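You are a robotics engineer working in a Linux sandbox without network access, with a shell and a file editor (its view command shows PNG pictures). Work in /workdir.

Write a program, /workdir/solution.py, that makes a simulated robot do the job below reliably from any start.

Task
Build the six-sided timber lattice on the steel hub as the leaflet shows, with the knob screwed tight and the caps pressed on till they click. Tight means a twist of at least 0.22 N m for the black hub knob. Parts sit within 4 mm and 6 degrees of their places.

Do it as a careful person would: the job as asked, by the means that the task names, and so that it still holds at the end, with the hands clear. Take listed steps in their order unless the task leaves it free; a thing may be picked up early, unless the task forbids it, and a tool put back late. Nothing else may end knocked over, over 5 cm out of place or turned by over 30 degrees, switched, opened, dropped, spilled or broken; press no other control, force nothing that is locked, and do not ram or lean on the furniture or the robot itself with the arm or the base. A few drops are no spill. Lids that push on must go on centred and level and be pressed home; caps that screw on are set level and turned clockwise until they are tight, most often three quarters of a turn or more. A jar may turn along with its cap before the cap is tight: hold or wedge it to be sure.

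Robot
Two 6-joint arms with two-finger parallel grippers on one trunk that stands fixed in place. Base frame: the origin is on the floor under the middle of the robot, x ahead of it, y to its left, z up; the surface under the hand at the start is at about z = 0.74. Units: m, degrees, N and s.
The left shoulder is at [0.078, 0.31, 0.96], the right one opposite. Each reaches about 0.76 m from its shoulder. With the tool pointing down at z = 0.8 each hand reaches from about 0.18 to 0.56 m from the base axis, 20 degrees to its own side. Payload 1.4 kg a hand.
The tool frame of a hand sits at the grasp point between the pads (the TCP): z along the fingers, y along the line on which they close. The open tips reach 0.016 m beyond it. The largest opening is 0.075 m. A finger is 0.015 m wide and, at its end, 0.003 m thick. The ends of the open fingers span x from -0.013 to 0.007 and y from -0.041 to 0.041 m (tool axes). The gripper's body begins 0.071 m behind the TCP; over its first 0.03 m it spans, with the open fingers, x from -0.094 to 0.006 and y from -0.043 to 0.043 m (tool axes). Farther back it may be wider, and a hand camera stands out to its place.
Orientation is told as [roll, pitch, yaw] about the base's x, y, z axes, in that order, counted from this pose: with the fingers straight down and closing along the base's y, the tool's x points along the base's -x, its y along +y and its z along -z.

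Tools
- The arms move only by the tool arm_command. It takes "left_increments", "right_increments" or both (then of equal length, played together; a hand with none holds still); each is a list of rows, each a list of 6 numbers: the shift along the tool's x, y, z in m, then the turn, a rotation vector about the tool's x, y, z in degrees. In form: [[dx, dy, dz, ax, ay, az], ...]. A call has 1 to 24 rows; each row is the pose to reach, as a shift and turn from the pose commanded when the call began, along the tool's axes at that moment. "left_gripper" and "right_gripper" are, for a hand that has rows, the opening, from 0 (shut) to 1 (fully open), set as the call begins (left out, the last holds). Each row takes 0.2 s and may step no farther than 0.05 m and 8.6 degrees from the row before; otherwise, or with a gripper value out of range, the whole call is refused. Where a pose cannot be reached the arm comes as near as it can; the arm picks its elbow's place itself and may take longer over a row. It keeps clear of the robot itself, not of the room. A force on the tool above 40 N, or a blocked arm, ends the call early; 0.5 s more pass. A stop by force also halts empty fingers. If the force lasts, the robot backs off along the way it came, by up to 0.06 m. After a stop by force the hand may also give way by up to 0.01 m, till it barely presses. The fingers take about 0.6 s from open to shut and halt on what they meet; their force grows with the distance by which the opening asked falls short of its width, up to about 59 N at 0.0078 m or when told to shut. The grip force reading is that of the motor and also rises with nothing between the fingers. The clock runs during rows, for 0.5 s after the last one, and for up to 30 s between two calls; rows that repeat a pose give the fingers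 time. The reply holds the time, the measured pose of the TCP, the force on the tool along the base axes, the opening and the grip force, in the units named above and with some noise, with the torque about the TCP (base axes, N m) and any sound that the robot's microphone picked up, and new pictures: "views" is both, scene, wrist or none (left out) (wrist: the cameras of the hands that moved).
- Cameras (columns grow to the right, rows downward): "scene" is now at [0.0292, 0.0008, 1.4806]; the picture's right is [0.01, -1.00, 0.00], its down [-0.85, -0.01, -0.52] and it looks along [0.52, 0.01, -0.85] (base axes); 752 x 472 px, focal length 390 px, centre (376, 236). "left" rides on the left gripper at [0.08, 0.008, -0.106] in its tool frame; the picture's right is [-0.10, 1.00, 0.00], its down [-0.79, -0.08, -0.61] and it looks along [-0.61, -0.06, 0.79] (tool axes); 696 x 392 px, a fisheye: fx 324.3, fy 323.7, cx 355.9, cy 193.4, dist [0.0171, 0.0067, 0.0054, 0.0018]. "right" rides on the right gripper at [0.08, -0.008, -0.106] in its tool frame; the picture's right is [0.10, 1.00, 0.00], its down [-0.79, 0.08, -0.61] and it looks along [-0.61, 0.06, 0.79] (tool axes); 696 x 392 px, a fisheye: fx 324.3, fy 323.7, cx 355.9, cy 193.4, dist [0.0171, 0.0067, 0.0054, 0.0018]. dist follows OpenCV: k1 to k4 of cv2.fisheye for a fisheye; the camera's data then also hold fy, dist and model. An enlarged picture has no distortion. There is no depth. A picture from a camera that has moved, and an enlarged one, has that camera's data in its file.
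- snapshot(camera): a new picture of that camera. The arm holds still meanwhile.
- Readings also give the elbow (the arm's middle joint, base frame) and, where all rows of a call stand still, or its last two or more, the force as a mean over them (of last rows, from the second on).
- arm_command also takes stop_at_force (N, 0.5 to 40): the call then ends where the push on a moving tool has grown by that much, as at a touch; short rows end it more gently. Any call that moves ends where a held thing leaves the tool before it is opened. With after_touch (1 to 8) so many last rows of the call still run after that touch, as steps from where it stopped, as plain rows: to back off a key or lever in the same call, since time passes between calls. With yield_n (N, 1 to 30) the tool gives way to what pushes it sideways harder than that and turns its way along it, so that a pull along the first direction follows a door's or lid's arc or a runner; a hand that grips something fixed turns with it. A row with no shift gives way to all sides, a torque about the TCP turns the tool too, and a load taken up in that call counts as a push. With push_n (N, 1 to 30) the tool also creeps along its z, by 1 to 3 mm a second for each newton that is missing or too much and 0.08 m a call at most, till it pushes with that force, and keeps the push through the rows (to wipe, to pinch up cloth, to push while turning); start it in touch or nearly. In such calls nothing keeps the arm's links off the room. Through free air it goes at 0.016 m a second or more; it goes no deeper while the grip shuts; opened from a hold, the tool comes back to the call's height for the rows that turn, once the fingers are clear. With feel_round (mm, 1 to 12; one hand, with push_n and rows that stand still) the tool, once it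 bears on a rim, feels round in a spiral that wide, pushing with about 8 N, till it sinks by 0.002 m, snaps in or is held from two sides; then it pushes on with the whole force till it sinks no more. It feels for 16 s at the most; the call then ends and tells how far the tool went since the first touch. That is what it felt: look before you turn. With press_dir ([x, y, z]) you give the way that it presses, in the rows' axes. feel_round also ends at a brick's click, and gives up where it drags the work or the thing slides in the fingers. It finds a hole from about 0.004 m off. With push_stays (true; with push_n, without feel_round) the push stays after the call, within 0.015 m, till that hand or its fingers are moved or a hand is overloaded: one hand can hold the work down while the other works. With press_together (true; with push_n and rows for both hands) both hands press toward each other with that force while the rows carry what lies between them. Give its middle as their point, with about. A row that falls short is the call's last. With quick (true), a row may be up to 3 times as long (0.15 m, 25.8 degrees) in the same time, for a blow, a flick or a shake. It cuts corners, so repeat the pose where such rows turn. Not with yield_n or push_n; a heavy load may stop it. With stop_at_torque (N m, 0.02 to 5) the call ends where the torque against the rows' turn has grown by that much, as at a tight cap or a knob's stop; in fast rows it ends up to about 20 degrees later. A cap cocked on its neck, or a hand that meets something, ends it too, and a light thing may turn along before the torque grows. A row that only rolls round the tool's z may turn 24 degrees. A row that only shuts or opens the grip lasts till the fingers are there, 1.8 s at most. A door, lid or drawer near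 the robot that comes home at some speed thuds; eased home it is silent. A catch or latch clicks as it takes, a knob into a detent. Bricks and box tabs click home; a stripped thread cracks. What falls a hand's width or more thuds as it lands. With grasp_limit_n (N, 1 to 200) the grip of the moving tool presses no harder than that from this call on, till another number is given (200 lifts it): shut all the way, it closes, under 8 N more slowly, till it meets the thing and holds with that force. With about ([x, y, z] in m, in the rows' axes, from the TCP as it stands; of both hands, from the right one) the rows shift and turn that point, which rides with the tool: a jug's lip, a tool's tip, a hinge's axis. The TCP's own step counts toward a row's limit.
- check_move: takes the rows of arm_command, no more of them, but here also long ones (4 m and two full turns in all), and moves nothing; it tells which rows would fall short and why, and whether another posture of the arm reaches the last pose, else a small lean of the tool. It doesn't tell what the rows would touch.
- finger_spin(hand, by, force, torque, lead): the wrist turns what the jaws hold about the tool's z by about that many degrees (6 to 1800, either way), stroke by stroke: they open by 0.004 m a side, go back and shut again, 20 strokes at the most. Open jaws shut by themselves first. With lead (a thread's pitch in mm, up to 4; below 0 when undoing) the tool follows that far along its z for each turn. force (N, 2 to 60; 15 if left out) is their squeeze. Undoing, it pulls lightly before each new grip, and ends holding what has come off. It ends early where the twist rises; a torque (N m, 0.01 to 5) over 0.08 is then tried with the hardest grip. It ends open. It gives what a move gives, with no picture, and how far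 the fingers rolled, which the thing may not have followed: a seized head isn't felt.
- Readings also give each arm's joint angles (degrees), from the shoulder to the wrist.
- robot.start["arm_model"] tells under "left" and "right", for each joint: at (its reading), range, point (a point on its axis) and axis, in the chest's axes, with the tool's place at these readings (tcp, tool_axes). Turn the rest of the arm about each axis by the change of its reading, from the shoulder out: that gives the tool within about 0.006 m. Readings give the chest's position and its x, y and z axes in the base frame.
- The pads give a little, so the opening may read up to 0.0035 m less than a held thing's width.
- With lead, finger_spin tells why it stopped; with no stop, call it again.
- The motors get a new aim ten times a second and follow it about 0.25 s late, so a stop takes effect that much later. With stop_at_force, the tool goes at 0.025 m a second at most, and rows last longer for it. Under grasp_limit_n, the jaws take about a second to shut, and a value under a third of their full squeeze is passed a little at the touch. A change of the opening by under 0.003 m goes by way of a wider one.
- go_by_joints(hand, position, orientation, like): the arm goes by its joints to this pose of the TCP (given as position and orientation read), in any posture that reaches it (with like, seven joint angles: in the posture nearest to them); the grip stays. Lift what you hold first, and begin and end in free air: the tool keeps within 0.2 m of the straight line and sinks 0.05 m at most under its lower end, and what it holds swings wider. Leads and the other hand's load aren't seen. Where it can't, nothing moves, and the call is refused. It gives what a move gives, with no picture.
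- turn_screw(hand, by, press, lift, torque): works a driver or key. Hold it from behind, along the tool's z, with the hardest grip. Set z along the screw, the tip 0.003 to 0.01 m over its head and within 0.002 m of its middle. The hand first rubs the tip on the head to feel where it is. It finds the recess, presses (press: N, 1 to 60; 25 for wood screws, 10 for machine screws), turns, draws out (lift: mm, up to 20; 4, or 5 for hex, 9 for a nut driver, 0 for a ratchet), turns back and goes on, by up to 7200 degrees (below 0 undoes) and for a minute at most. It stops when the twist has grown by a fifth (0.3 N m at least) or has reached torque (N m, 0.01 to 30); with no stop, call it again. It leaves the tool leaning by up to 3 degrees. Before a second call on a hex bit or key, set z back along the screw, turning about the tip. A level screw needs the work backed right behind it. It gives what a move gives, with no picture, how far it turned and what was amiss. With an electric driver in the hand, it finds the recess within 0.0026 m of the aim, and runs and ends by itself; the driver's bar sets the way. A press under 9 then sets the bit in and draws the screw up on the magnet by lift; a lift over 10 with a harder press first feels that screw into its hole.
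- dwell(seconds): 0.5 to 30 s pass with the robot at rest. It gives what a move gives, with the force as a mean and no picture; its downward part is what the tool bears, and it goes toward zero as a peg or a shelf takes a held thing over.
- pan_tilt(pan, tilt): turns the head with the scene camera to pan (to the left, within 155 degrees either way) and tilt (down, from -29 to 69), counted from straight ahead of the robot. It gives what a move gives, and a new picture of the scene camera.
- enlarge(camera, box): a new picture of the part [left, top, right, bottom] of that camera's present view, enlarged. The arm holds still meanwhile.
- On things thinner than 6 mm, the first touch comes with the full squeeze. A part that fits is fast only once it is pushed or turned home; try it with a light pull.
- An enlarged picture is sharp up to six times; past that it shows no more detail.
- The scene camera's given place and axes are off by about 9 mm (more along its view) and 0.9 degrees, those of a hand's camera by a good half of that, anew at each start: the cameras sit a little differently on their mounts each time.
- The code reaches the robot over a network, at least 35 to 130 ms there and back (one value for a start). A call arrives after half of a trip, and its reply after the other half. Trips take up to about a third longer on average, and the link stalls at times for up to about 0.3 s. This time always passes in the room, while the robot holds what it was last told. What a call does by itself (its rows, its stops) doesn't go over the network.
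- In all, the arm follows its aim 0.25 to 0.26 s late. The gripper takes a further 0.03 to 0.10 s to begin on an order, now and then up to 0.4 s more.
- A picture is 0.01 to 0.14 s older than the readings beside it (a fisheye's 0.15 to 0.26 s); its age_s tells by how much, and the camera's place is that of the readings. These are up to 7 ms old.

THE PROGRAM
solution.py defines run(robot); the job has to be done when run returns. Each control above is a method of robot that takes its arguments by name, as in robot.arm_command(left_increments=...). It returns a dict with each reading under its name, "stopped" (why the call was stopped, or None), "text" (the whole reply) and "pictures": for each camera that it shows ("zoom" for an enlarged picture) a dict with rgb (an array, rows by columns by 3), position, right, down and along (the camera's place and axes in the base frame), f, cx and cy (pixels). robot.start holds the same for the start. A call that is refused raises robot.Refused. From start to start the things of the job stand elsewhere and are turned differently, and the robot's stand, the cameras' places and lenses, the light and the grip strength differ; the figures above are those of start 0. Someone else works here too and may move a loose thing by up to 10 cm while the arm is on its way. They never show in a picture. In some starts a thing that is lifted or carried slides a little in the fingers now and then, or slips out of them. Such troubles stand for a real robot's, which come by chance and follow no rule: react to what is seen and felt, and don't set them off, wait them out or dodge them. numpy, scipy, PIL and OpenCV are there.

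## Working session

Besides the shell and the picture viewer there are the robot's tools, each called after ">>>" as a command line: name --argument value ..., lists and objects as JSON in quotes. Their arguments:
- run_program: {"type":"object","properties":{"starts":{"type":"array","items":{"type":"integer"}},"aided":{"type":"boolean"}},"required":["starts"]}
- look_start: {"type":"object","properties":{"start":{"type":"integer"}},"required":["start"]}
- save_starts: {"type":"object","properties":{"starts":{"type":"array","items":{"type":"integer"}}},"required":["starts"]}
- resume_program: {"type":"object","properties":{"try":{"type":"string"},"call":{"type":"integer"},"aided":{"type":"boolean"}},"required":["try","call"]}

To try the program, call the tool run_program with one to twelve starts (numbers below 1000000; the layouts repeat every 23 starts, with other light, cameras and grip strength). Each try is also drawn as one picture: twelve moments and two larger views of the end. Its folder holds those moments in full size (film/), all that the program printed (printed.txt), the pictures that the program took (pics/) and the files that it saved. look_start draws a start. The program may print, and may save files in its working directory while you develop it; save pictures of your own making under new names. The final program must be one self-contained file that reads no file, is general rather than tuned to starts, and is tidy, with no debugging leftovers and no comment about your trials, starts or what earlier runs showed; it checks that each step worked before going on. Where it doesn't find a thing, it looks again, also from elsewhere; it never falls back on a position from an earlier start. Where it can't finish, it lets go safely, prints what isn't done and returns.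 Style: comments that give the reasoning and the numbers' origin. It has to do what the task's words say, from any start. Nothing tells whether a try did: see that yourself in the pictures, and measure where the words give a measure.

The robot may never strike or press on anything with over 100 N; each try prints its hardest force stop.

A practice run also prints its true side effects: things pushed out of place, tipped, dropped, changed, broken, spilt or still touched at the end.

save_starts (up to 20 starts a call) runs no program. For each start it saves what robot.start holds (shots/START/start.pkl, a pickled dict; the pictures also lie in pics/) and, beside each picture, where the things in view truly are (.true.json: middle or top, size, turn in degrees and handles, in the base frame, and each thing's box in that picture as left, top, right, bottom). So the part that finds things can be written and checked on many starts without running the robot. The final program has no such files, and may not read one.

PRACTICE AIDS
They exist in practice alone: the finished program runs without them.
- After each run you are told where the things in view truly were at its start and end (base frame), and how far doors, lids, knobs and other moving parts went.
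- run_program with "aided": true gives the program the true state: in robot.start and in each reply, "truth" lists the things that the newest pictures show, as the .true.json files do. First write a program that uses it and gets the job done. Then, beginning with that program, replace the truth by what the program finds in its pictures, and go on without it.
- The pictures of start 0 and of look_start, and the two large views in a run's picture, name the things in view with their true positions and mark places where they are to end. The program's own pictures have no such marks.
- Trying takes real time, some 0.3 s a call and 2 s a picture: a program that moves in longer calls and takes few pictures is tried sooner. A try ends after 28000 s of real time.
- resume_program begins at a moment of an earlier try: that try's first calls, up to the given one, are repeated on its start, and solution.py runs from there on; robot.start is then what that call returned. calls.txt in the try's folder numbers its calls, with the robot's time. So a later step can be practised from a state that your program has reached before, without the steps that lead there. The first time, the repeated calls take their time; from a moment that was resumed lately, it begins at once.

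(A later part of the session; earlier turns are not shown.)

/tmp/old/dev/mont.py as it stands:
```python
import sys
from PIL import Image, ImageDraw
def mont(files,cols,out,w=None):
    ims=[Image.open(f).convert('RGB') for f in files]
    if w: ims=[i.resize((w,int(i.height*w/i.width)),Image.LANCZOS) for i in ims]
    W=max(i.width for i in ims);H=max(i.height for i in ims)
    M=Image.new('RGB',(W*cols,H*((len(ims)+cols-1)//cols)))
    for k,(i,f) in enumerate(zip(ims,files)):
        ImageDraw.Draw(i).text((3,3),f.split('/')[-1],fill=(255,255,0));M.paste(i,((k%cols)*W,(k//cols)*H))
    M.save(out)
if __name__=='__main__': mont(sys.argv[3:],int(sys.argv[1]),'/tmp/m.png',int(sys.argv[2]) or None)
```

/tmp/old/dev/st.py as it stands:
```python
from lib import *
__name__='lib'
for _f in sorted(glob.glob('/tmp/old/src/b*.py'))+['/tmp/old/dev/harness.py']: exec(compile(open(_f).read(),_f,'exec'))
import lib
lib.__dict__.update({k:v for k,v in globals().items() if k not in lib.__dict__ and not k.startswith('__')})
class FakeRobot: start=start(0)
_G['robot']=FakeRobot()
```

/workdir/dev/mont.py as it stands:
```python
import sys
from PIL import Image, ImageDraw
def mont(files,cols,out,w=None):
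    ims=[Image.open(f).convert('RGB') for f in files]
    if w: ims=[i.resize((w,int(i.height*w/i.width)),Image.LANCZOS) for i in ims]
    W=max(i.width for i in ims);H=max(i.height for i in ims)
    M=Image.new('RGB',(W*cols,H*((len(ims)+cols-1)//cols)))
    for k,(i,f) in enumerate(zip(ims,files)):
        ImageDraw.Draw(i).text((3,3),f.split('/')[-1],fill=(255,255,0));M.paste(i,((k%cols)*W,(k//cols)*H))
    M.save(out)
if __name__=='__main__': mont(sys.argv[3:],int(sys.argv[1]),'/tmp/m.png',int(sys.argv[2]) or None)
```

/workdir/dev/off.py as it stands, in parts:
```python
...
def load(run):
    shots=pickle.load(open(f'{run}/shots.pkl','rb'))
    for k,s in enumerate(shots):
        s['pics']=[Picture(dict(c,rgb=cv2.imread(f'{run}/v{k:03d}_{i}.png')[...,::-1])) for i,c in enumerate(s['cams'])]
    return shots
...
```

```bash
cd /workdir; cat dev/t_rand.py; cat dev/rp.py; ls shots | head -40; ls runs | tail -14; cat dev/harness.py dev/main.py
```

```text
import sys;_args=sys.argv[1:];sys.argv=['x','none']
exec(open('t_plan.py').read())
BOX={'hub':(.09,.37,-.12,.1),'spoke':(.05,.56,-.05,.55),'knob':(.08,.39,-.52,-.15),'lath':(.05,.5,-.52,.05),'cap':(.04,.52,0,.55)}
LIM={'hub':.62,'spoke':.77,'knob':.56,'lath':.69,'cap':.67}
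def layout(seed):
    r=np.random.default_rng(seed);job,f0=first(int(r.integers(12)));f=np.array([r.uniform(.18,.29),r.uniform(-.13,.22)])
    job.bench=Moved(job.bench,f-f0);done=[]
    for p in sorted(job.parts,key=lambda p:['hub','lath','spoke','knob','cap'].index(p.kind.name)):
        a,b,c,d=BOX[p.kind.name]
        for _ in range(5000):
            dep=r.uniform(a,b);T=flat(f[0]+dep,f[1]+r.uniform(c,d),r.uniform(0,2*np.pi),TABLE)
            if dep>.42 and r.random()<.5: continue
            pts=apply(T,p.kind.shape.points)
            if min(norm(T[:2,3]-x.linkage.base[:2]) for x in job.arms)>LIM[p.kind.name] or job.bench.inside(pts[:,:2]).min()<.015: continue
            de,be=job.bench.behind_leaflet(pts[:,:2])
            if np.maximum(-de,-be).min()<.04: continue
            if Room(job.bench,job.arms,done).part_gaps(pts).min()>.018: break
        p.put(T,None);done.append(p)
    job.site=None;return job
def draw(job,f='/tmp/m.png'):
    im=np.full((700,1000,3),255,np.uint8);px=lambda p:(int(500-p[1]*650),int(690-p[0]*650))
    col={'hub':(0,0,0),'spoke':(0,50,130),'knob':(255,0,0),'lath':(0,200,200),'cap':(0,0,255)}
    cv2.polylines(im,[np.array([px(p) for p in job.bench.corners()])],True,(200,100,0))
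    b=job.bench.b;ends=b.picture.ground(b.eye(),b.foot_pixels)[:,:2]+job.bench.d;cv2.line(im,px(ends[0]),px(ends[1]),(0,150,0),2)
    for a in job.arms: cv2.circle(im,px(a.linkage.base),4,(0,0,0),-1)
    for i,p in enumerate(job.parts):
        cv2.fillPoly(im,[cv2.convexHull(np.array([px(q) for q in apply(p.pose,p.kind.shape.points)]))],col[p.kind.name]);cv2.putText(im,str(i),px(p.pose[:2,3]),0,.5,(255,0,255),2)
    cv2.imwrite(f,im)
if _args and _args[0]!='none':
    for s in _args: play(layout(int(s)),'R'+s)
import sys
_a=sys.argv;__name__='rp'
exec(open('fake.py').read().split('def main')[0])
import st;st.dump=lambda *a:None
_f=Arm.follow
def follow(s,readings,*a,**k):
    j,room=s.linkage.solve(np.array(readings));i=room.argmin()
    print('   follow',s.name,len(readings),'end',readings[-1][:3,3]*1e3,np.round(j[-1]/DEG).astype(int),'minroom %.0f at %d'%(room[i]/DEG,i),np.round(j[i]/DEG).astype(int) if room[i]<5*DEG else '')
    return _f(s,readings,*a,**k)
Arm.follow=follow
_G['t']=0
def rp(run,n):
    import re
    fs=sorted(int(re.findall(r'state_(\d+)',f)[0]) for f in glob.glob(f'../runs/{run}/state_*.pkl'));n=max(k for k in fs if k<=n)
    job=load(f'../runs/{run}/state_{n}.pkl');_G['n']=n;job.robot=Fake(job,0)
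    print('state',n,[(a.name,np.round(a.joints/DEG).astype(int)) for a in job.arms]);return job
def pic(run,n,cam):
    import json
    from PIL import Image
    fs=sorted(glob.glob(f'../runs/{run}/pics/*_{cam}.png'),key=lambda f:abs(int(os.path.basename(f).split('_')[0])-n));print(fs[0])
    d=json.load(open(fs[0][:-4]+'.json'));d['rgb']=np.array(Image.open(fs[0]).convert('RGB'));return d
def pic_at(run,arm):
    import json
    from PIL import Image
    want=(arm.reading@arm.camera.anchor)[:3,3]
    f=min(glob.glob(f'../runs/{run}/pics/*_{arm.name}.json'),key=lambda f:norm(np.array(json.load(open(f))['position'])-want))
    d=json.load(open(f));print(f,norm(np.array(d['position'])-want));d['rgb']=np.array(Image.open(f[:-5]+'.png').convert('RGB'));return d
_j=Outline.judge
def judge(s,place,slack):
    _j(s,place,slack)
    if _G.get('j'):
        hit = ramp(s.trust, 0, 0.5) * ramp(np.abs(s.misfit()) / max(1, slack * s.scale), 1.6, 0.8)
        tells = s.weight[:, None] * (s.across[:, :3] @ place[:3, :2]) ** 2;tells += 0.02 * tells.sum(1, keepdims=True)
        print('   judge',s.kind.name,len(s),'q',np.round(hit@tells/tells.sum(0)*100),'detail %.2f'%s.detail,'share %.2f scale %.1f'%(s.share,s.scale));_G['o']=s,hit,tells
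Outline.judge=judge
def show_hits(sight,box=None,k=3):
    s,hit,tells=_G['o'];im=cv2.resize(np.ascontiguousarray(sight.picture.colour[...,::-1]).astype(np.uint8),None,fx=k,fy=k,interpolation=cv2.INTER_CUBIC);im=(255*(im/255.)**.7).astype(np.uint8)
    for p,h,t in zip(s.pixel,hit,tells[:,0]/tells[:,0].sum()): cv2.circle(im,tuple(int(a) for a in np.round(((p+.5)*k-.5)*16)),int(16+600*t),(0,int(255*h),int(255*(1-h))),1,cv2.LINE_AA,4)
    if box: im=im[box[1]*k:box[3]*k,box[0]*k:box[2]*k]
    cv2.imwrite('/tmp/m.png',im)
0
1
10
11
2
3
4
5
6
7
8
9
037_start12
037_start13
037_start14
037_start15
037_start16
037_start17
037_start18
037_start19
037_start20
037_start21
037_start22
038_start12
038_start13
038_start17

# ---- development harness
import pickle,time,sys,os,traceback,io
np.set_printoptions(precision=1,suppress=True,linewidth=200,floatmode='fixed')
class _P(pickle.Pickler):
    def persistent_id(s,o):
        if isinstance(o,Kind): return ('kind',(list(KINDS)+FINGERS+list(ROLLED)).index(o))
        if isinstance(o,type) and o.__name__ in globals() and globals()[o.__name__] is o and o.__module__ in('<run_path>','__main__','lib','builtins_') : return ('cls',o.__name__)
        if o is _G.get('robot'): return ('robot',0)
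        if getattr(o,'__name__','')=='call' and hasattr(o,'__self__'): return ('call',0)
        if isinstance(o,Sight): return ('none',0)
class _U(pickle.Unpickler):
    def persistent_load(s,p):
        return {'kind':lambda:(list(KINDS)+FINGERS+list(ROLLED))[p[1]],'cls':lambda:globals()[p[1]],'robot':lambda:_G.get('robot'),'call':lambda:None,'none':lambda:None}[p[0]]()
_G={'robot':object(),'n':0,'pics':0,'err':[]}
def dump(job,name):
    p=job.bench.picture;keep=p.colour,p.hues,p.tones;p.colour=p.hues=p.tones=None
    def red(o): return (object.__new__,(type(o),),o.__dict__)
    class PP(_P):
        def reducer_override(s,o):
            if not isinstance(o,type) and globals().get(type(o).__name__) is type(o) and hasattr(o,'__dict__'): return (np.ndarray.__new__.__self__ and __import__('copyreg')._reconstructor,(type(o),object,None),o.__dict__)
            return NotImplemented
    with open(name,'wb') as f: PP(f).dump(job)
    p.colour,p.hues,p.tones=keep
def load(name):
    job=_U(open(name,'rb')).load()
    for a in job.arms: a.call=job.call
    if not hasattr(job,'plate'): job.plate=Frame(job.belief,np.eye(4));job.clicks=0
    if not hasattr(job,'random'):
        job.random=np.random.default_rng(0)
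        for c,n,h in [(job.head,'scene',job.head_hues)]+[(a.camera,a.name,a.bench) for a in job.arms]: c.__class__=Camera;c.name=n;c.hues=h
        for p in job.parts: p.strayed=False
        for q in job.seats: q.tolerance=np.clip(q.travel/4,2.5*MM,5*MM)
    return job
LOG=open('log.txt','w') if os.path.basename(os.getcwd())!='dev' else sys.stdout
def say(*a): print('[%d]'%_G['n'],*a,file=LOG,flush=True)
def mmdeg(T): return step_of(T)/spread(1,1)
_call=Workshop.call
def call(self,name,**kw):
    r=_call(self,name,**kw);_G['n']+=1;_G['t']=r.get('time',_G.get('t'))
    if 'truth' in r: _G['truth']=r['truth']
    if _G['n']==_G.get('halt'): raise Halt
    ex=[l for l in r['text'].split('\n') if not l.startswith(('time','left_','right_','chest','head pan')) and 'joints allow' not in l]
    if _G.get('v') and name!='enlarge':
        for h in ('left','right'):
            if h+'_increments' in kw or kw.get('hand')==h: say('    .',h[0],len(kw.get(h+'_increments',[])),'op %.1f ff %.0f'%(r[h+'_opening']*1e3,r[h+'_finger_force']),'F',r[h+'_wrist_force'],'M',r[h+'_torque'],'pos',np.array(r[h+'_position'])*1e3,'t',r['time'])
    if _G.get('tw') is not None and name=='arm_command': _G['tw'].append(r[_G['twh']+'_torque'][2])
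    if ex and name!='enlarge': say('  >',name,' | '.join(ex)[:400])
    return r
Workshop.call=call
_follow=Arm.follow
def follow(self,readings,wait=2,free=True,**kw):
    q0=self.linkage.angles(self.reading);r=_follow(self,readings,wait,free,**kw)
    _G['err'].append((self.name,free,wait,len(readings),self.load,q0,self.linkage.angles(readings[-1]),self.linkage.angles(self.reading),(self.reading-readings[-1])[:3,3],self.linkage.angles(readings[max(-3,-len(readings))])))
    return r
Arm.follow=follow
def shot(job,sight,good,tag,things=None):
    im=np.ascontiguousarray(sight.picture.colour[...,::-1]).astype(np.uint8);im=(255*(im/255.)**.7).astype(np.uint8)
    for t,o in sight.outlines(list(sight.visible(job.known() if job else things)),sight.camera.belief.x).items():
        for p in o.pixel[::2]: cv2.circle(im,tuple(int(a) for a in np.round(p*16)),10,(0,255,0) if t in good else (0,0,255),-1,cv2.LINE_AA,4)
    cv2.putText(im,'%d %s'%(_G['n'],tag),(5,20),0,.6,(0,255,255),2);cv2.imwrite('s%04d%s.jpg'%(_G['n'],'' if job else 'i'),im)
_see=Workshop.see
def see(self,arm,reply=None,*a,**kw):
    h=arm.held;l0=h.local if h else None;T0=arm.pose;hub0=self.hub.pose;t0=time.process_time()
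    good=_see(self,arm,reply,*a,**kw);shot(self,self.sight,good,arm.name)
    rel=lambda T,H:inverse(H)@T
    say('  see',' '.join('%s%d'%(t.kind.name[0].upper() if t is h else t.kind.name[0],o.quality*100) for t,o in good.items()),'| arm',(arm.pose-T0)[:3,3]*1e3,'hub',(self.hub.pose-hub0)[:2,3]*1e3,*(('held',mmdeg(inverse(l0)@h.local)) if h else ()),'%.1fs'%(time.process_time()-t0))
    return good
Workshop.see=see
def safe(f,*a,**k):
    try: f and f(*a,**k)
    except (Halt,Setback): raise
    except Exception: say('HOOKERR',traceback.format_exc()[-300:])
def hook(cls,name,before=None,after=None):
    old=getattr(cls,name)
    def new(self,*a,**k):
        safe(before,self,*a,**k)
        r=old(self,*a,**k)
        safe(after,self,r,*a,**k)
        return r
    setattr(cls,name,new)
def kname(p): return p.kind.name+('' if p.kind.upright is p.kind else '~%d'%p.kind.upright.lies.index(p.kind))
def tell(self,move,what=''):
    p=move.part
    say('MOVE',move.action,kname(p),self.parts.index(p),move.arm.name,'seat %d'%move.seat.number if move.seat else 'to %s'%(move.place[:2,3]*1e3),*(('push',move.push[0].kind.name,move.push[0].pose[:2,3]*1e3,'->',move.push[3][:2,3]*1e3) if move.push else ()),'from',p.pose[:3,3]*1e3,'lean %.0f'%(lean_of(p.pose)/DEG),'tilt %.0f'%(np.arccos(np.clip(-(p.pose@move.grasp)[2,2],-1,1))/DEG),'at',move.grasp[:3,3]*1e3,'w %.0f cost %.1f t %s'%(move.width*1e3,move.cost,_G['t']))
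def off(self,tag,move): say(' ',tag,'off',mmdeg(inverse(self.seat_pose(move))@move.part.pose),'F',move.arm.force,'op %.1f'%(move.arm.opening*1e3))
hook(Fitter,'approach',tell)
hook(Fitter,'line_up',None,lambda s,r,m:off(s,'lined',m))
hook(Fitter,'slide_on',None,lambda s,r,m:off(s,'slid',m))
hook(Fitter,'release',None,lambda s,r,m:off(s,'after',m))
hook(Arm,'press',None,lambda s,r,tool,force,stir=0,**k:say('  press',force,stir,'dz %.1f'%((s.pose-tool)[2,3]*1e3),'F',s.force))
hook(Fitter,'turn_knob',lambda s,m:_G.update(tw=[],twh=m.arm.name,tk=(inverse(s.hub.pose)@m.part.pose)),
     lambda s,r,m:(say('  knob z %.1f stroke %.0f twist %.2f'%(_G['tk'][2,3]*1e3,s.stroke(m,heading(_G['tk']),_G['tk'][2,3])/DEG,r),np.round(np.array(_G['tw'])*100).astype(int),'F',m.arm.force,'hub',mmdeg(s.hub.pose)[[0,1,5]]),_G.update(tw=None)))
def skews(s): return np.array([wrap(heading(q.part.local)-heading(q.local))/DEG for q in s.seats if q.kind is SPOKE and q.part])
hook(Job,'look_round',None,lambda s,r:say('ROUND step',s.due(),'missing',[(s.parts.index(p),p.kind.name) for p in s.missing()],'hub',mmdeg(s.hub.pose)[[0,1,5]],'skews',skews(s)))
hook(Job,'step',lambda s,*a,**k:dump(s,'state_%d.pkl'%_G['n']))
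hook(Job,'recover',lambda s:(dump(s,'state_%d.pkl'%_G['n']),say('RECOVER',s.move.part.kind.name,'held',bool(s.move.arm.held),'op %.1f'%(s.move.arm.opening*1e3),'at',s.move.part.pose[:3,3]*1e3)))
hook(Workshop,'lose',lambda s,p:say('  lose',p.kind.name,s.parts.index(p),p.pose[:3,3]*1e3))
hook(Sight,'identify',None,lambda s,r,p,place:_G['n']>26 and _ident(s,r,p,place))
def _ident(s,r,p,place):
    say('  identify',s.camera.name,kname(p),r,place[:3,3]*1e3,*((mmdeg(p.pose),) if r else ()))
    s.things=s.things+[p]*r;shot(None,s,[p],'id',s.things)
_si=Setback.__init__
Setback.__init__=lambda s,*a:(_si(s,*a),say('SETBACK',*a))[0]
def begin(robot,state=None):
    _G['robot']=robot
    if not state: return Job(robot)
    job=load(state);_G['n']=int(state.split('_')[-1][:-4])
    robot.start.setdefault('pictures',{}).update(pickle.load(open('/workdir/shots/0/start.pkl','rb'))['pictures']);_G['t']=0
    return job
class Halt(Exception): pass
def whole(job):
    try:
        try: job.build()
        finally: dump(job,'state_%d.pkl'%_G['n']);job.leave()
    except Halt: pass
    except Exception: say(traceback.format_exc());print(traceback.format_exc()[-200:])
    import resource
    print('calls',_G['n'],'t',_G.get('t'),'cpu %.0f'%time.process_time(),'MB',resource.getrusage(0).ru_maxrss//1024,'seated',len(job.lattice())-1,'skews',skews(job),job.faults()[:3])
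    for q in job.seats:
        if q.part: say('END',q.kind.name,q.number,mmdeg(inverse(q.local)@q.part.local),q.part.pose[:3,3]*1e3)
def run(robot):
    whole(begin(robot))
```

```bash
cd /workdir; sed -n 188,201p src/a80_grasps.py; cat src/a10_poses.py; ls dev/t_plate*; tail -30 dev/t_plate*.py | cut -c1-200 | head -80
```

```text
        return gaps.min(0) < np.minimum(gaps[0], 0) - 2 * MM

    def taking(self, arm, part):
        """The grasps with which this arm can take the part where it lies: indices, costs, turns."""
        if (arm, part) not in self.takes:
            table = GRASPS[part.kind]
            costs, turns = self.rate(arm, table, part.pose[None], np.arange(len(table.tools)), [part])
            tools = part.kind.turns[turns[0]] @ table.tools
            for snagged in [grasp for other, grasp in part.snags if other is arm]:
                unlike = norm(tools[:, :3, 3] - snagged[:3, 3]) + 0.05 * norm(tools[:, :3, :3] - snagged[:3, :3]).max(1)
                costs += 3 * ramp(unlike, 0.04, 0)
            grasps = np.flatnonzero(np.isfinite(costs[0]) & ~self.caught(part, part.pose[None]))
            self.takes[arm, part] = grasps, (costs[0] + table.costs)[grasps], turns[0, grasps]
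        return self.takes[arm, part]

# ----------------------------------------------------------------------------
# Poses (4 x 4 matrices)
# ----------------------------------------------------------------------------

X, Y, UP = np.eye(3)
FINGERS_DOWN = np.diag([-1.0, 1.0, -1.0])   # the tool's axes at roll = pitch = yaw = 0
MM, DEG = 1e-3, np.pi / 180
RANDOM = np.random.default_rng(0)   # for the searches that go by sampling


def pose(rotation=None, position=(0, 0, 0)):
    result = np.eye(4)
    if rotation is not None:
        result[:3, :3] = rotation
    result[:3, 3] = position
    return result


def inverse(T):
    return pose(T[:3, :3].T, -T[:3, :3].T @ T[:3, 3])


def apply(T, points):
    """Points moved by one pose, or by each of a stack of poses."""
    points = np.asarray(points, float)
    origin = T[..., :3, 3] if T.ndim == 2 else T[:, None, :3, 3]
    return points @ np.swapaxes(T[..., :3, :3], -1, -2) + origin


def turn(vector):
    return cv2.Rodrigues(np.asarray(vector, float))[0]


def turn_vector(rotation):
    return Rotation.from_matrix(rotation).as_rotvec()


def flat(x, y, yaw=0.0, z=0.0):
    """A level pose, or a stack of them."""
    x, y, yaw, z = np.broadcast_arrays(x, y, yaw, z)
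    result = np.tile(np.eye(4), x.shape + (1, 1))
    result[..., 0, 0] = result[..., 1, 1] = np.cos(yaw)
    result[..., 1, 0], result[..., 0, 1] = np.sin(yaw), -np.sin(yaw)
    result[..., :3, 3] = np.stack([x, y, z], -1)
    return result


def shift(x=0.0, y=0.0, z=0.0):
    return flat(x, y, 0.0, z)


def spin(angle):
    return flat(0.0, 0.0, angle)


def heading(T):
    return np.arctan2(T[..., 1, 0], T[..., 0, 0])


def lean_of(T):
    return np.arccos(np.clip(T[2, 2], -1, 1))


def wrap(angle, period=2 * np.pi):
    return (angle + period / 2) % period - period / 2


def unit(v):
    v = np.asarray(v, float)
    return v / np.maximum(np.linalg.norm(v, axis=-1, keepdims=True), 1e-12)


def norm(v):
    return np.linalg.norm(v, axis=-1)


def ramp(value, low, high):
    return np.clip((value - low) / (high - low), 0, 1)


def grid(*axes):
    """All combinations of these values, as one array for each axis."""
    return [values.ravel() for values in np.meshgrid(*axes, indexing="ij")]


def stepped(step):
    """The pose of a shift step[:3] and a turn step[3:]."""
    return pose(turn(step[3:]), step[:3])


def step_of(T):
    return np.r_[T[:3, 3], turn_vector(T[:3, :3])]


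def between(a, b, part):
    """The pose that far on the straight way from a to b."""
    return a @ stepped(part * step_of(inverse(a) @ b))


def twist(T):
    """Turns a small step along T's own axes into one along and about the base's axes."""
    result = np.zeros((6, 6))
    result[:3, :3] = result[3:, 3:] = T[:3, :3]
    result[:3, 3:] = np.cross(T[:3, 3], T[:3, :3].T).T
    return result


def spread(shifts, turns):
    """Six standard deviations, given in mm and degrees."""
    return np.r_[np.ones(3) * shifts * MM, np.ones(3) * turns * DEG]

dev/t_plate.py
dev/t_plate2.py
dev/t_plate3.py
dev/t_plate4.py
dev/t_plate5.py
dev/t_plate6.py
dev/t_plate7.py
dev/t_plate8.pytail: option used in invalid context -- 3
```

>>> save_starts --starts '[12,13,17,22]'

```text
shots/12: start.pkl, pics/000_scene.true.json, pics/000_right.true.json, pics/000_left.true.json
shots/13: start.pkl, pics/000_scene.true.json, pics/000_right.true.json, pics/000_left.true.json
shots/17: start.pkl, pics/000_scene.true.json, pics/000_right.true.json, pics/000_left.true.json
shots/22: start.pkl, pics/000_scene.true.json, pics/000_right.true.json, pics/000_left.true.json
```

```bash
cd /workdir; cat dev/t_plan.py; cat dev/fake.py | head -80; cat dev/t_plate8.py
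```

```text
from st import *
def first(s):
    fs=sorted(int(f.split('_')[-1][:-4]) for f in glob.glob(f'../runs/022_start{s}/state_*.pkl'));job=load(f'../runs/022_start{s}/state_{fs[0]}.pkl')
    c=job.bench.corners();c=c[np.argsort(c[:,0])];return job,c[:2].mean(0)
class Moved:
    def __init__(s,b,d): s.b,s.d=b,d
    def corners(s): return s.b.corners()+s.d
    def eye(s): return s.b.eye()
    def inside(s,p): return s.b.inside(p-s.d)
    def behind_leaflet(s,p): return s.b.behind_leaflet(p-s.d)
    in_view=Bench.in_view
def combo(i,k):
    job,f0=first(i);f1=first(k)[1];d=f1-f0
    for p in job.parts: p.put(shift(*d)@p.pose,None)
    job.bench=Moved(job.bench,d);return job
def play(job,tag,only_far=False,rng=np.random.default_rng(0)):
    t0=time.time();arms,parts,bench,seats,hub=job.arms,job.parts,job.bench,job.seats,job.hub
    site=job.site if job.site is not None else Planner(arms,bench,parts,seats).choose_site();log=[];t1=time.time();worst=idle=0
    for n in range(70):
        if all(q.part for q in seats): break
        t2=time.time();pl=Planner(arms,bench,parts,seats,site)
        if only_far and not any(pl.beyond(q.kind,q.pose) for q in pl.loose): log.append('near');break
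        m=pl.next_move(idle<15);idle=0 if m and m.action=="mount" else idle+1;worst=max(worst,time.time()-t2)
        if m is None:
            kind=[q for q in seats if not q.part][0].kind
            bad=[q for q in pl.loose if q.kind.upright is kind] if pl.hub_in_place() else [hub]
            q=bad[0];a=min(arms,key=lambda a:norm(a.linkage.base[:2]-q.pose[:2,3]));d=q.pose[:2,3]-a.linkage.base[:2]
            log.append('!!%s r%.2f a%d n%s'%(q.kind.name,norm(d),wrap(heading(q.pose)-np.arctan2(d[1],d[0]))/DEG,[len(pl.taking(a,q)[0]) for a in arms]));break
        tilt=np.arccos(np.clip(-m.grasp[2,2],-1,1))/DEG
        log.append('%s%s%s%d%s'%(m.part.kind.name[0],m.arm.name[0].upper(),dict(mount='',carry='>',rake='~',sweep='SW',drag='DR')[m.action],round(m.cost),'/%d'%round(tilt) if tilt>30 else ''))
        if m.action=='mount': m.seat.part,m.part.seat=m.part,m.seat;m.part.put(m.seat.local@m.turn,hub)
        elif m.action=='sweep':
            q=m.push[0];r=lambda T:min(norm(a.linkage.base[:2]-T[:2,3]) for a in arms)*1e3
            log[-1]+='(%s%d>%d)'%(q.kind.name[0],r(q.pose),r(m.push[3]));q.put(m.push[3]@flat(*rng.normal(size=3)*(.005,.005,.1)),None)
        elif m.action=='drag': hub.put(shift(*(m.place-m.part.pose)[:2,3])@hub.pose,None);site=hub.pose
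        else:
            T=m.place@m.turn
            if lean_of(T)>.2:
                U=T@m.part.kind.tipping;m.part.kind=m.part.kind.upright if lean_of(U)<.8 else CAP_ON_SIDE;T=flat(*T[:2,3],heading(T) if m.part.kind is not CAP_ON_SIDE else np.arctan2(U[1,2],U[0,2]),TABLE);log[-1]+='roll'
            m.part.put(T,None)
        if m.part is hub: site=hub.pose
        if os.environ.get('V'): print(log[-1],parts.index(m.part),m.part.pose[:2,3]*1e3,[(parts.index(p),p.kind.name,p.pose[:2,3]*1e3) for p in pl.loose if pl.beyond(p.kind,p.pose)],'%.1f'%(time.time()-t2),flush=True)
        if only_far and n>12: break
    print(tag,np.round(site[:2,3]*100).astype(int),len(log),'t%.0f+%.0f/%.0f'%(t1-t0,time.time()-t1,worst),*log,flush=True)
if sys.argv[1]=='far':
    for i in range(12):
        for k in range(12):
            job=combo(i,k);pl=Planner(job.arms,job.bench,job.parts,job.seats);far=[p for p in pl.loose if pl.beyond(p.kind,p.pose)]
            if far: print('%d,%d'%(i,k),' '.join('%s%d'%(p.kind.name[0],min(norm(a.linkage.base[:2]-p.pose[:2,3]) for a in job.arms)*1e3) for p in far),end=' | ')
        print()
elif sys.argv[1]!='none':
    for a in sys.argv[2:]: play(combo(*map(int,a.split(','))),a,sys.argv[1]=='f')
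from st import *
import random
from st import _G
class Fake:
    class Refused(Exception): pass
    def __init__(s,job,p): s.job=job;s.start=start(0);s.cmd={a.name:a.reading for a in job.arms};s.op={a.name:a.opening for a in job.arms};s.t=0;s.p=p;s.turned=0
    def arm_command(s,**k):
        r={'stopped':None,'text':'','time':s.t,'pictures':{}}
        for a in s.job.arms:
            h=a.name;rows=k.get(h+'_increments');T=a.reading
            if rows:
                assert len(rows)<=24;s.t+=.5+.2*len(rows)
                s.cmd[h]=a.command@stepped(np.array(rows[-1])*spread(1000,1));T=s.cmd[h]
                if _G.get('tw') is not None or _G.get('pr'): T=_G.get('want',T)
                if h+'_gripper' in k: s.op[h]=k[h+'_gripper']*.075 or (s.job.move.width if s.job.move and s.op[h]>0 else 0)
                if a.held and not a.held.seat and random.random()<s.p:
                    r['stopped']='fake';s.op[h]*=random.random()<.5
                if a.held and a.held.kind is CAP and _G.get('pr'): r['text']='heard: snap'
            j=np.zeros(7);j[a.linkage.used]=a.linkage.angles(T)/DEG
            r.update({h+'_joint angles':j,h+'_orientation':Rotation.from_matrix(T[:3,:3]@FINGERS_DOWN).as_euler('xyz',degrees=True),h+'_position':T[:3,3],h+'_opening':s.op[h],h+'_wrist_force':np.zeros(3),h+'_torque':np.array([0,0,.4])})
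        return r
_aim=Arm.aim
def aim(s,reading,lead=0.,push=0.): _G['want']=reading;return _aim(s,reading,lead,push)
Arm.aim=aim
_pr=Arm.press
def press(s,*a,**k):
    _G['pr']=1
    try: return _pr(s,*a,**k)
    finally: _G['pr']=0
Arm.press=press
class S0:
    def lacks(s,p): return False
def see(self,arm,reply=None):
    self.sight=S0()
    k=self.parts[7]
    if k.seat and k.parent is self.hub: k.anchor=shift(z=-.6*MM)@k.anchor
    return {p:1 for p in self.known()}
Workshop.see=see
def survey(self):
    for a in self.arms: self.park(a)
    for p in self.missing(): p.put(flat(*p.pose[:2,3],heading(p.pose),TABLE),None);p.known=True
    return []
Workshop.survey=survey
dump=lambda *a:None
import lib;lib.dump=dump
def main(s,p):
    B,arms,parts,bench=offline_state(s);R=FakeRobot();R.start=start(s);job=Job(R)
    job.belief.x,job.belief.P=B.x,B.P;bench.camera=job.head;job.bench=bench
    for a,b in zip(job.parts,parts): a.anchor=b.anchor;a.known=True
    for a in job.arms: a.calibrated=True
    job.robot=Fake(job,p);whole(job)
if __name__ in('__main__','lib'):
    import st;st.dump=dump
    random.seed(1);main(int(sys.argv[1]),float(sys.argv[2]))
exec(open('t_plate5.py').read().split('FING=')[0].replace(' and abs(d[1][1,3])<.34',''))
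def fing(o): return np.vstack([edges(c/MM+(0,s*o/2,0),5) for s,k in zip((-1,1),FINGERS) for c in k.shape.corners])
FG={75:fing(75),30:fing(30)}
def hand(p,o):
    palm=edges(box_points((p['x0'],p['x1']),(-p['hy'],p['hy']),(p['z0'],p['z1'])),5)
    wr=np.vstack([circle_points(p['r'],z,16)+(-44,0,0) for z in np.arange(p['z1'],-215,-8)])
    cam=edges(box_points((p['c0'],p['c1']),(-p['cy'],p['cy']),(p['cz0'],p['cz1'])),5)
    return np.vstack([FG[o],palm,wr,cam]),np.r_[np.zeros(len(FG[o])),np.ones(len(palm)),np.full(len(wr),2),np.full(len(cam),3)]
def err(p,who=False):
    e=np.zeros(len(T));kk=e.copy()
    for o,m in((75,w>.9),(30,w<.9)):
        H,k=hand(p,o);P=apply(T[m],H*MM)/MM;x,y,z=P[...,0],abs(P[...,1]),P[...,2]
        a=np.where((z>p['zb'])&(z<p['zt'])&(y<p['hw']),x-p['xf'],200)
        h=p['fr']**2-(y-300)**2
        b=np.where((h>0)&(z>850)&(z<p['ft']),x-60-np.sqrt(abs(h)),200)
        d=np.c_[a,b];e[m]=d.min(1);kk[m]=np.r_[k,k+10][d.argmin(1)]
    return (e,kk) if who else e
loss=lambda p:np.log1p((err(p)*w/4)**2).mean()
p=dict(xf=160,zb=795,zt=855,hw=430,fr=50,ft=1000,x0=-90,x1=8,hy=50,z0=-61,z1=-100,r=35,c0=64,c1=96,cy=16,cz0=-100,cz1=-130)
best=loss(p)
for st in (16,8,4,4,2,2):
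    for k in p:
        for s in (st,-st):
            for _ in range(2):
                q=dict(p);q[k]+=s
                try: l=loss(q)
                except Exception: break
                if l<best-1e-3: p,best=q,l
                else: break
print(p,best)
for zb in (600,775,790,805,820):
    q=dict(p,zb=zb);e,k=err(q,1);print(zb,'%.3f'%loss(q),np.percentile(e,[0,1,5,25,50,75,90,95,99,100]))
e,k=err(p,1);print(np.bincount(k.astype(int)))
for i in np.r_[np.argsort(-e)[:80:5],np.argsort(e)[:40:8]]: print('%.0f'%e[i],k[i],T[i][:3,3]*1e3,T[i][:3,2],T[i][:3,0])
```

```bash
cd /workdir; python3 - <<'E'
import json
for s in (12,13,17,22):
    d=json.load(open(f'shots/{s}/pics/000_scene.true.json'))
    print(s, str(d)[:200] if s==12 else '')
    L=d if isinstance(d,list) else d.get('things',d)
    for t in L:
        print('   ',t.get('name'),t.get('middle',t.get('top')),t.get('turn'),end=';')
    print()
E
cd dev; python3 mont.py 2 752 ../shots/12/pics/000_scene.png ../shots/13/pics/000_scene.png $(ls ../runs/037_start12/pics/*scene.png | sed -n 2p) $(ls ../runs/037_start13/pics/*scene.png | sed -n 2p); cat st.py
```

```text
12 {'time_s': 0.0, 'things': [{'name': 'steel hub', 'centre': [0.464, -0.047, 0.76], 'size': [0.1, 0.1, 0.041], 'yaw': -72.0, 'tilt': 0, 'foot_top_z': [0.74, 0.781], 'box': [383, 192, 416, 223]}, {'name'
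    steel hub None None;    dark spoke None None;    dark spoke None None;    dark spoke None None;    dark spoke None None;    dark spoke None None;    dark spoke None None;    pale lath None None;    pale lath None None;    pale lath None None;    pale lath None None;    pale lath None None;    pale lath None None;    orange pin cap None None;    orange pin cap None None;    orange pin cap None None;
13 
    steel hub None None;    dark spoke None None;    dark spoke None None;    dark spoke None None;    dark spoke None None;    dark spoke None None;    dark spoke None None;    pale lath None None;    pale lath None None;    pale lath None None;    pale lath None None;    pale lath None None;    pale lath None None;    orange pin cap None None;    orange pin cap None None;    orange pin cap None None;
17 
    steel hub None None;    dark spoke None None;    dark spoke None None;    dark spoke None None;    dark spoke None None;    dark spoke None None;    dark spoke None None;    pale lath None None;    pale lath None None;    pale lath None None;    pale lath None None;    pale lath None None;    pale lath None None;    orange pin cap None None;    orange pin cap None None;    orange pin cap None None;
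22 
    steel hub None None;    dark spoke None None;    dark spoke None None;    dark spoke None None;    dark spoke None None;    dark spoke None None;    dark spoke None None;    pale lath None None;    pale lath None None;    pale lath None None;    pale lath None None;    pale lath None None;    pale lath None None;    orange pin cap None None;    orange pin cap None None;    orange pin cap None None;
from lib import *
__name__='lib'
for _f in sorted(glob.glob('/workdir/src/b*.py'))+['/workdir/dev/harness.py']: exec(compile(open(_f).read(),_f,'exec'))
import lib
lib.__dict__.update({k:v for k,v in globals().items() if k not in lib.__dict__ and not k.startswith('__')})
class FakeRobot: start=start(0)
_G['robot']=FakeRobot()
```

View /tmp/m.png

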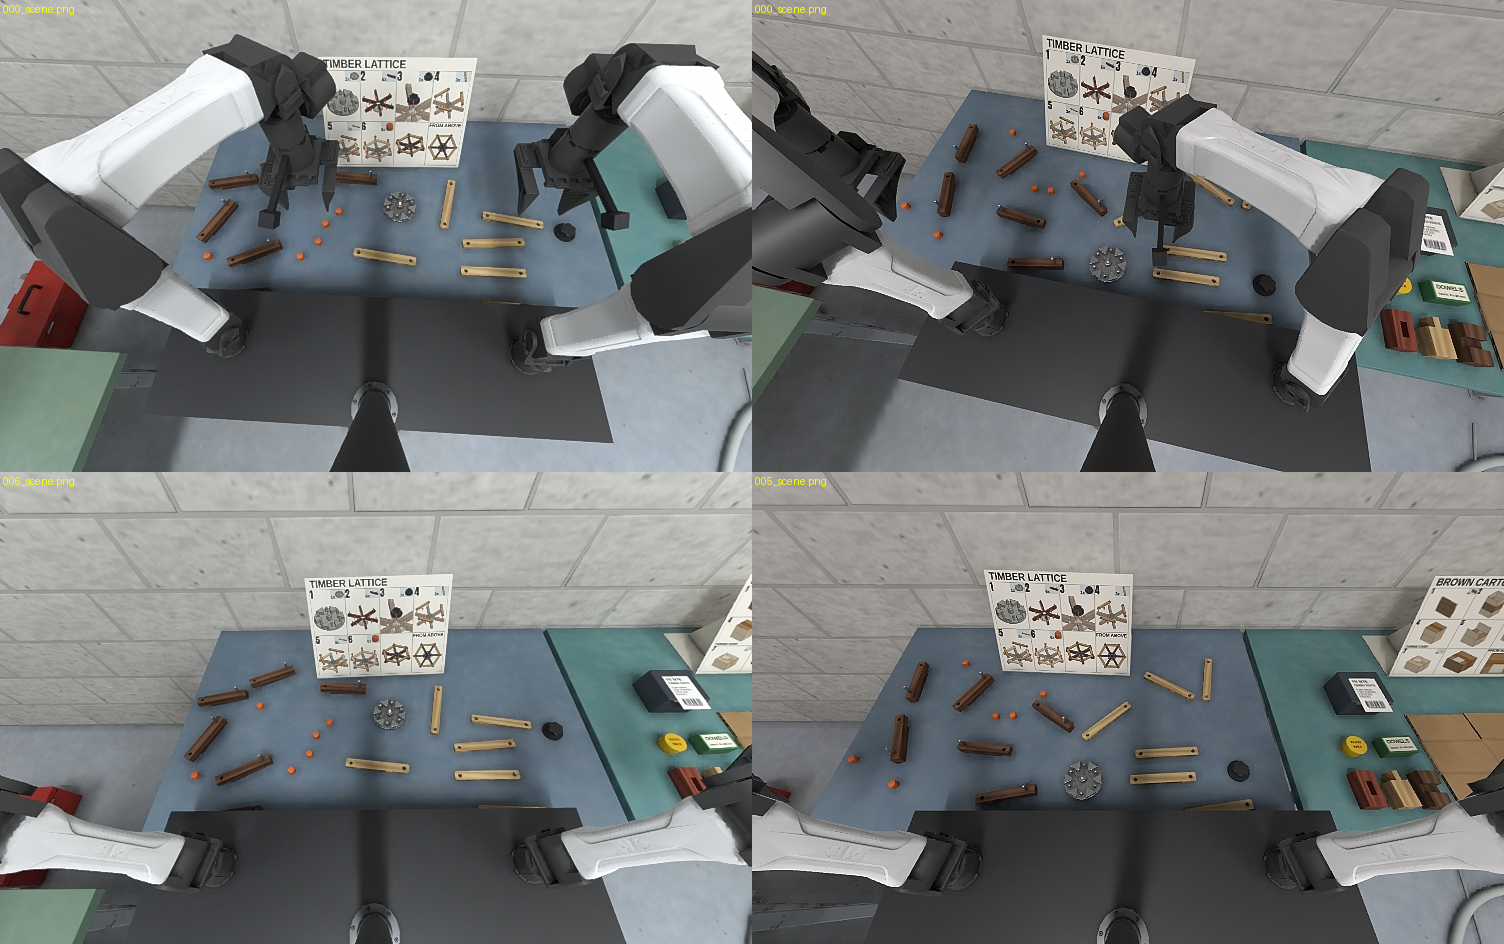

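```bash
cd /workdir; grep -n "def lacks" -A22 src/a40_belief.py; grep -n "def spot" -A75 src/a40_belief.py; grep -n "^[A-Z_, ]* = " src/a20_shapes.py; grep -n "def gap" -A12 src/a20_shapes.py;  grep -n "def visible" -A8 src/a40_belief.py
```

```text
151:    def lacks(self, part, least=0.4):
152-        """Whether the part's place is in plain view, and less than that share of it has the part's colour."""
153-        camera, points = self.camera.pose, apply(part.pose, part.kind.core)
154-        seen = apply(inverse(camera), points)
155-        pixels = self.picture.project(seen)
156-        clear = (seen[:, 2] > 0.02) & self.picture.inside(pixels)
157-        for other, (shape, place) in self.bodies(self.belief.x).items():
158-            if other is not part:
159-                clear &= ~shape.hides(apply(inverse(place), camera[:3, 3]), apply(inverse(place), points), 2 * MM)
160-        return clear.mean() > 0.3 and self.picture.sample(self.picture.tone(part.kind, 0.5), pixels[None, clear]).mean() < least
161-
162-    def visible(self, things):
163-        """The outlines of those things of which enough should show for a fit."""
164-        camera = inverse(self.camera.pose)
165-        ahead = [thing for thing in things if (camera @ thing.pose)[2, 3] > 0]
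166-        return {thing: o for thing, o in self.outlines(ahead, self.belief.x).items() if len(o) >= 20 and o.share > 0.2}
167-
168-    def follow(self, outlines, x):
169-        """Bring the outlines up to this state; tell each thing's twist against the camera."""
170-        camera, camera_J = self.camera.locate(x)
171-        rates = []
172-        for thing, outline in outlines.items():
173-            place, J = thing.locate(x)
349:    def spot(self, kind, allowed, count, height):
350-        """Up to count level places at that height where the kind's colour fills its shape and ends round it."""
351-        picture, camera = self.picture, self.camera.pose
352-        tone = picture.tone(kind, 0.5).copy()
353-
354-        def erase(shape, place):
355-            for corners in shape.corners:
356-                seen = apply(inverse(camera) @ place, corners)
357-                if seen[:, 2].min() > 0.01:
358-                    rim = cv2.convexHull(np.rint(picture.project(seen)).astype(np.int32))
359-                    cv2.fillConvexPoly(tone, rim, 0)
360-                    cv2.polylines(tone, [rim], True, 0, 2)
361-
362-        def score(places):
363-            pixels = picture.project(apply(inverse(camera) @ flat(*places.T, height), np.vstack([kind.core, kind.hem])))
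364-            tones = picture.sample(tone, pixels) * picture.inside(pixels, 0)
365-            return tones[:, :len(kind.core)].mean(1) - tones[:, len(kind.core):].mean(1)
366-
367-        # Above the bench, a part may lie in front of the known ones, but not show against its own colour.
368-        for frame, (shape, place) in self.bodies(self.belief.x).items():
369-            if height == TABLE or frame in self.screens or frame.kind.name in (kind.name, HUB.name * (kind is KNOB)):
370-                erase(shape, place)
371-        seeds = picture.ground(camera, np.argwhere(tone > 0.5)[:, ::-1], height + kind.core[:, 2].mean())[:, :2]
372-        seeds = np.unique(np.rint(seeds[allowed(seeds, camera)] / (5 * MM)), axis=0) * 5 * MM
373-        yaws = np.arange(0, np.pi, 7.5 * DEG) if kind.period >= np.pi else np.zeros(1)
374-        places, found = np.c_[np.repeat(seeds, len(yaws), 0), np.tile(yaws, len(seeds))], []
375-        while len(found) < count and len(places):
376-            scores = score(places)
377-            best, steps = places[scores.argmax()], np.array([3 * MM, 3 * MM, 4 * DEG * (len(yaws) > 1)])
378-            if scores.max() < 0.35:
379-                break
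380-            tries = best + RANDOM.standard_normal((400, 3)) * steps
381-            found.append(flat(*tries[np.argsort(-score(tries))[:20]].mean(0), height))
382-            erase(kind.shape, found[-1])
383-            places = places[(scores > 0.15) & (norm(places[:, :2] - best[:2]) > 15 * MM)]
384-        return found
385-
386-
387-def sliding(distance, angle):
388-    """The spread (mm, degrees) of something that stays flat on what it lies on."""
389-    return spread(np.array([distance, distance, 0]), np.array([0, 0, angle]))
390-
9:    SPACING = 2 * MM
129:TABLE = 0.74
130:PIN_RADIUS = 4 * MM                                   # pegs, stud and pins alike
131:HUB_RADIUS, PEG_CIRCLE, PEG_TOP, STUD_TOP = 50 * MM, 37 * MM, 23.4 * MM, 40.3 * MM
132:SPOKE_HEIGHT, SPOKE_HOLE, SPOKE_PIN, PIN_TOP = 27.5 * MM, -56 * MM, 52 * MM, 59.2 * MM
133:LATH_HEIGHT, LATH_HOLE, LATH_END, LATH_SIDE = 10.6 * MM, 72.5 * MM, 86.4 * MM, 12 * MM
134:CAP_HEIGHT, CAP_SEAT = 14.8 * MM, 51 * MM             # the latter: a cap's rim over the bench
135:KNOB_HEIGHT = 24 * MM
136:SPOKE_CIRCLE = PEG_CIRCLE - SPOKE_HOLE                # the mounted spokes' middles
137:PIN_CIRCLE = SPOKE_CIRCLE + SPOKE_PIN
138:LATTICE_RADIUS = 165 * MM
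264:HUB = Kind("hub", 1, 0.65, hub_shape(), 60 * DEG,
267:SPOKE = Kind("spoke", 6, 0.06, spoke_shape(), 360 * DEG,
271:KNOB = Kind("knob", 1, 0.04, knob_shape(), 60 * DEG,
274:LATH = Kind("lath", 6, 0.025, lath_shape(), 180 * DEG,
277:CAP = Kind("cap", 6, 0.003, cap_shape(), 0,
279:KINDS = HUB, SPOKE, KNOB, LATH, CAP
280:CAP_ON_SIDE, CAP_ON_TOP = CAP.tipped(90 * Y, 360 * DEG, range(0, 360, 30)), CAP.tipped(180 * Y, 0, (0,))
281:SPOKES_ON_SIDE = [SPOKE.tipped(angle * X, 360 * DEG, (0, 180)) for angle in (-90, 90)]
282:HOLES = {SPOKE: [SPOKE_HOLE * X], KNOB: [0 * X], LATH: [LATH_HOLE * X, -LATH_HOLE * X], CAP: [0 * X]}
83:    def gap(self, points):
84-        """About how far these points (own frame) are outside the thing; never more than they are."""
85-        return np.min([(points @ planes[:, :3].T - planes[:, 3]).max(1) for planes in self.solids], axis=0)
86-
87-    def hides(self, eye, points, grow):
88-        """Which of these points (own frame) lie behind the thing, grown by that much."""
89-        hidden = np.zeros(len(points), bool)
90-        near = np.flatnonzero(norm(np.cross(unit(points - eye), self.middle - eye)) < self.radius + grow)
91-        sight = eye - points[near]
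92-        # The first 4 mm don't count: they lie in the point's own countersink or seat.
93-        first = 4 * MM / norm(sight)
94-        for planes in self.solids if len(near) else ():
95-            rate = sight @ planes[:, :3].T
--
117:    def gap(self, points):
118-        return self.shape.gap(apply(self.back, points))
119-
120-    def hides(self, eye, points, grow):
121-        return self.shape.hides(apply(self.back, eye), apply(self.back, points), grow)
122-
123-
124-# ----------------------------------------------------------------------------
125-# The parts. Sizes are measured from enlarged pictures of them; a part's frame
126-# lies in the middle of its underside, with x along it.
127-# ----------------------------------------------------------------------------
128-
129-TABLE = 0.74
162:    def visible(self, things):
163-        """The outlines of those things of which enough should show for a fit."""
164-        camera = inverse(self.camera.pose)
165-        ahead = [thing for thing in things if (camera @ thing.pose)[2, 3] > 0]
166-        return {thing: o for thing, o in self.outlines(ahead, self.belief.x).items() if len(o) >= 20 and o.share > 0.2}
167-
168-    def follow(self, outlines, x):
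169-        """Bring the outlines up to this state; tell each thing's twist against the camera."""
170-        camera, camera_J = self.camera.locate(x)
```

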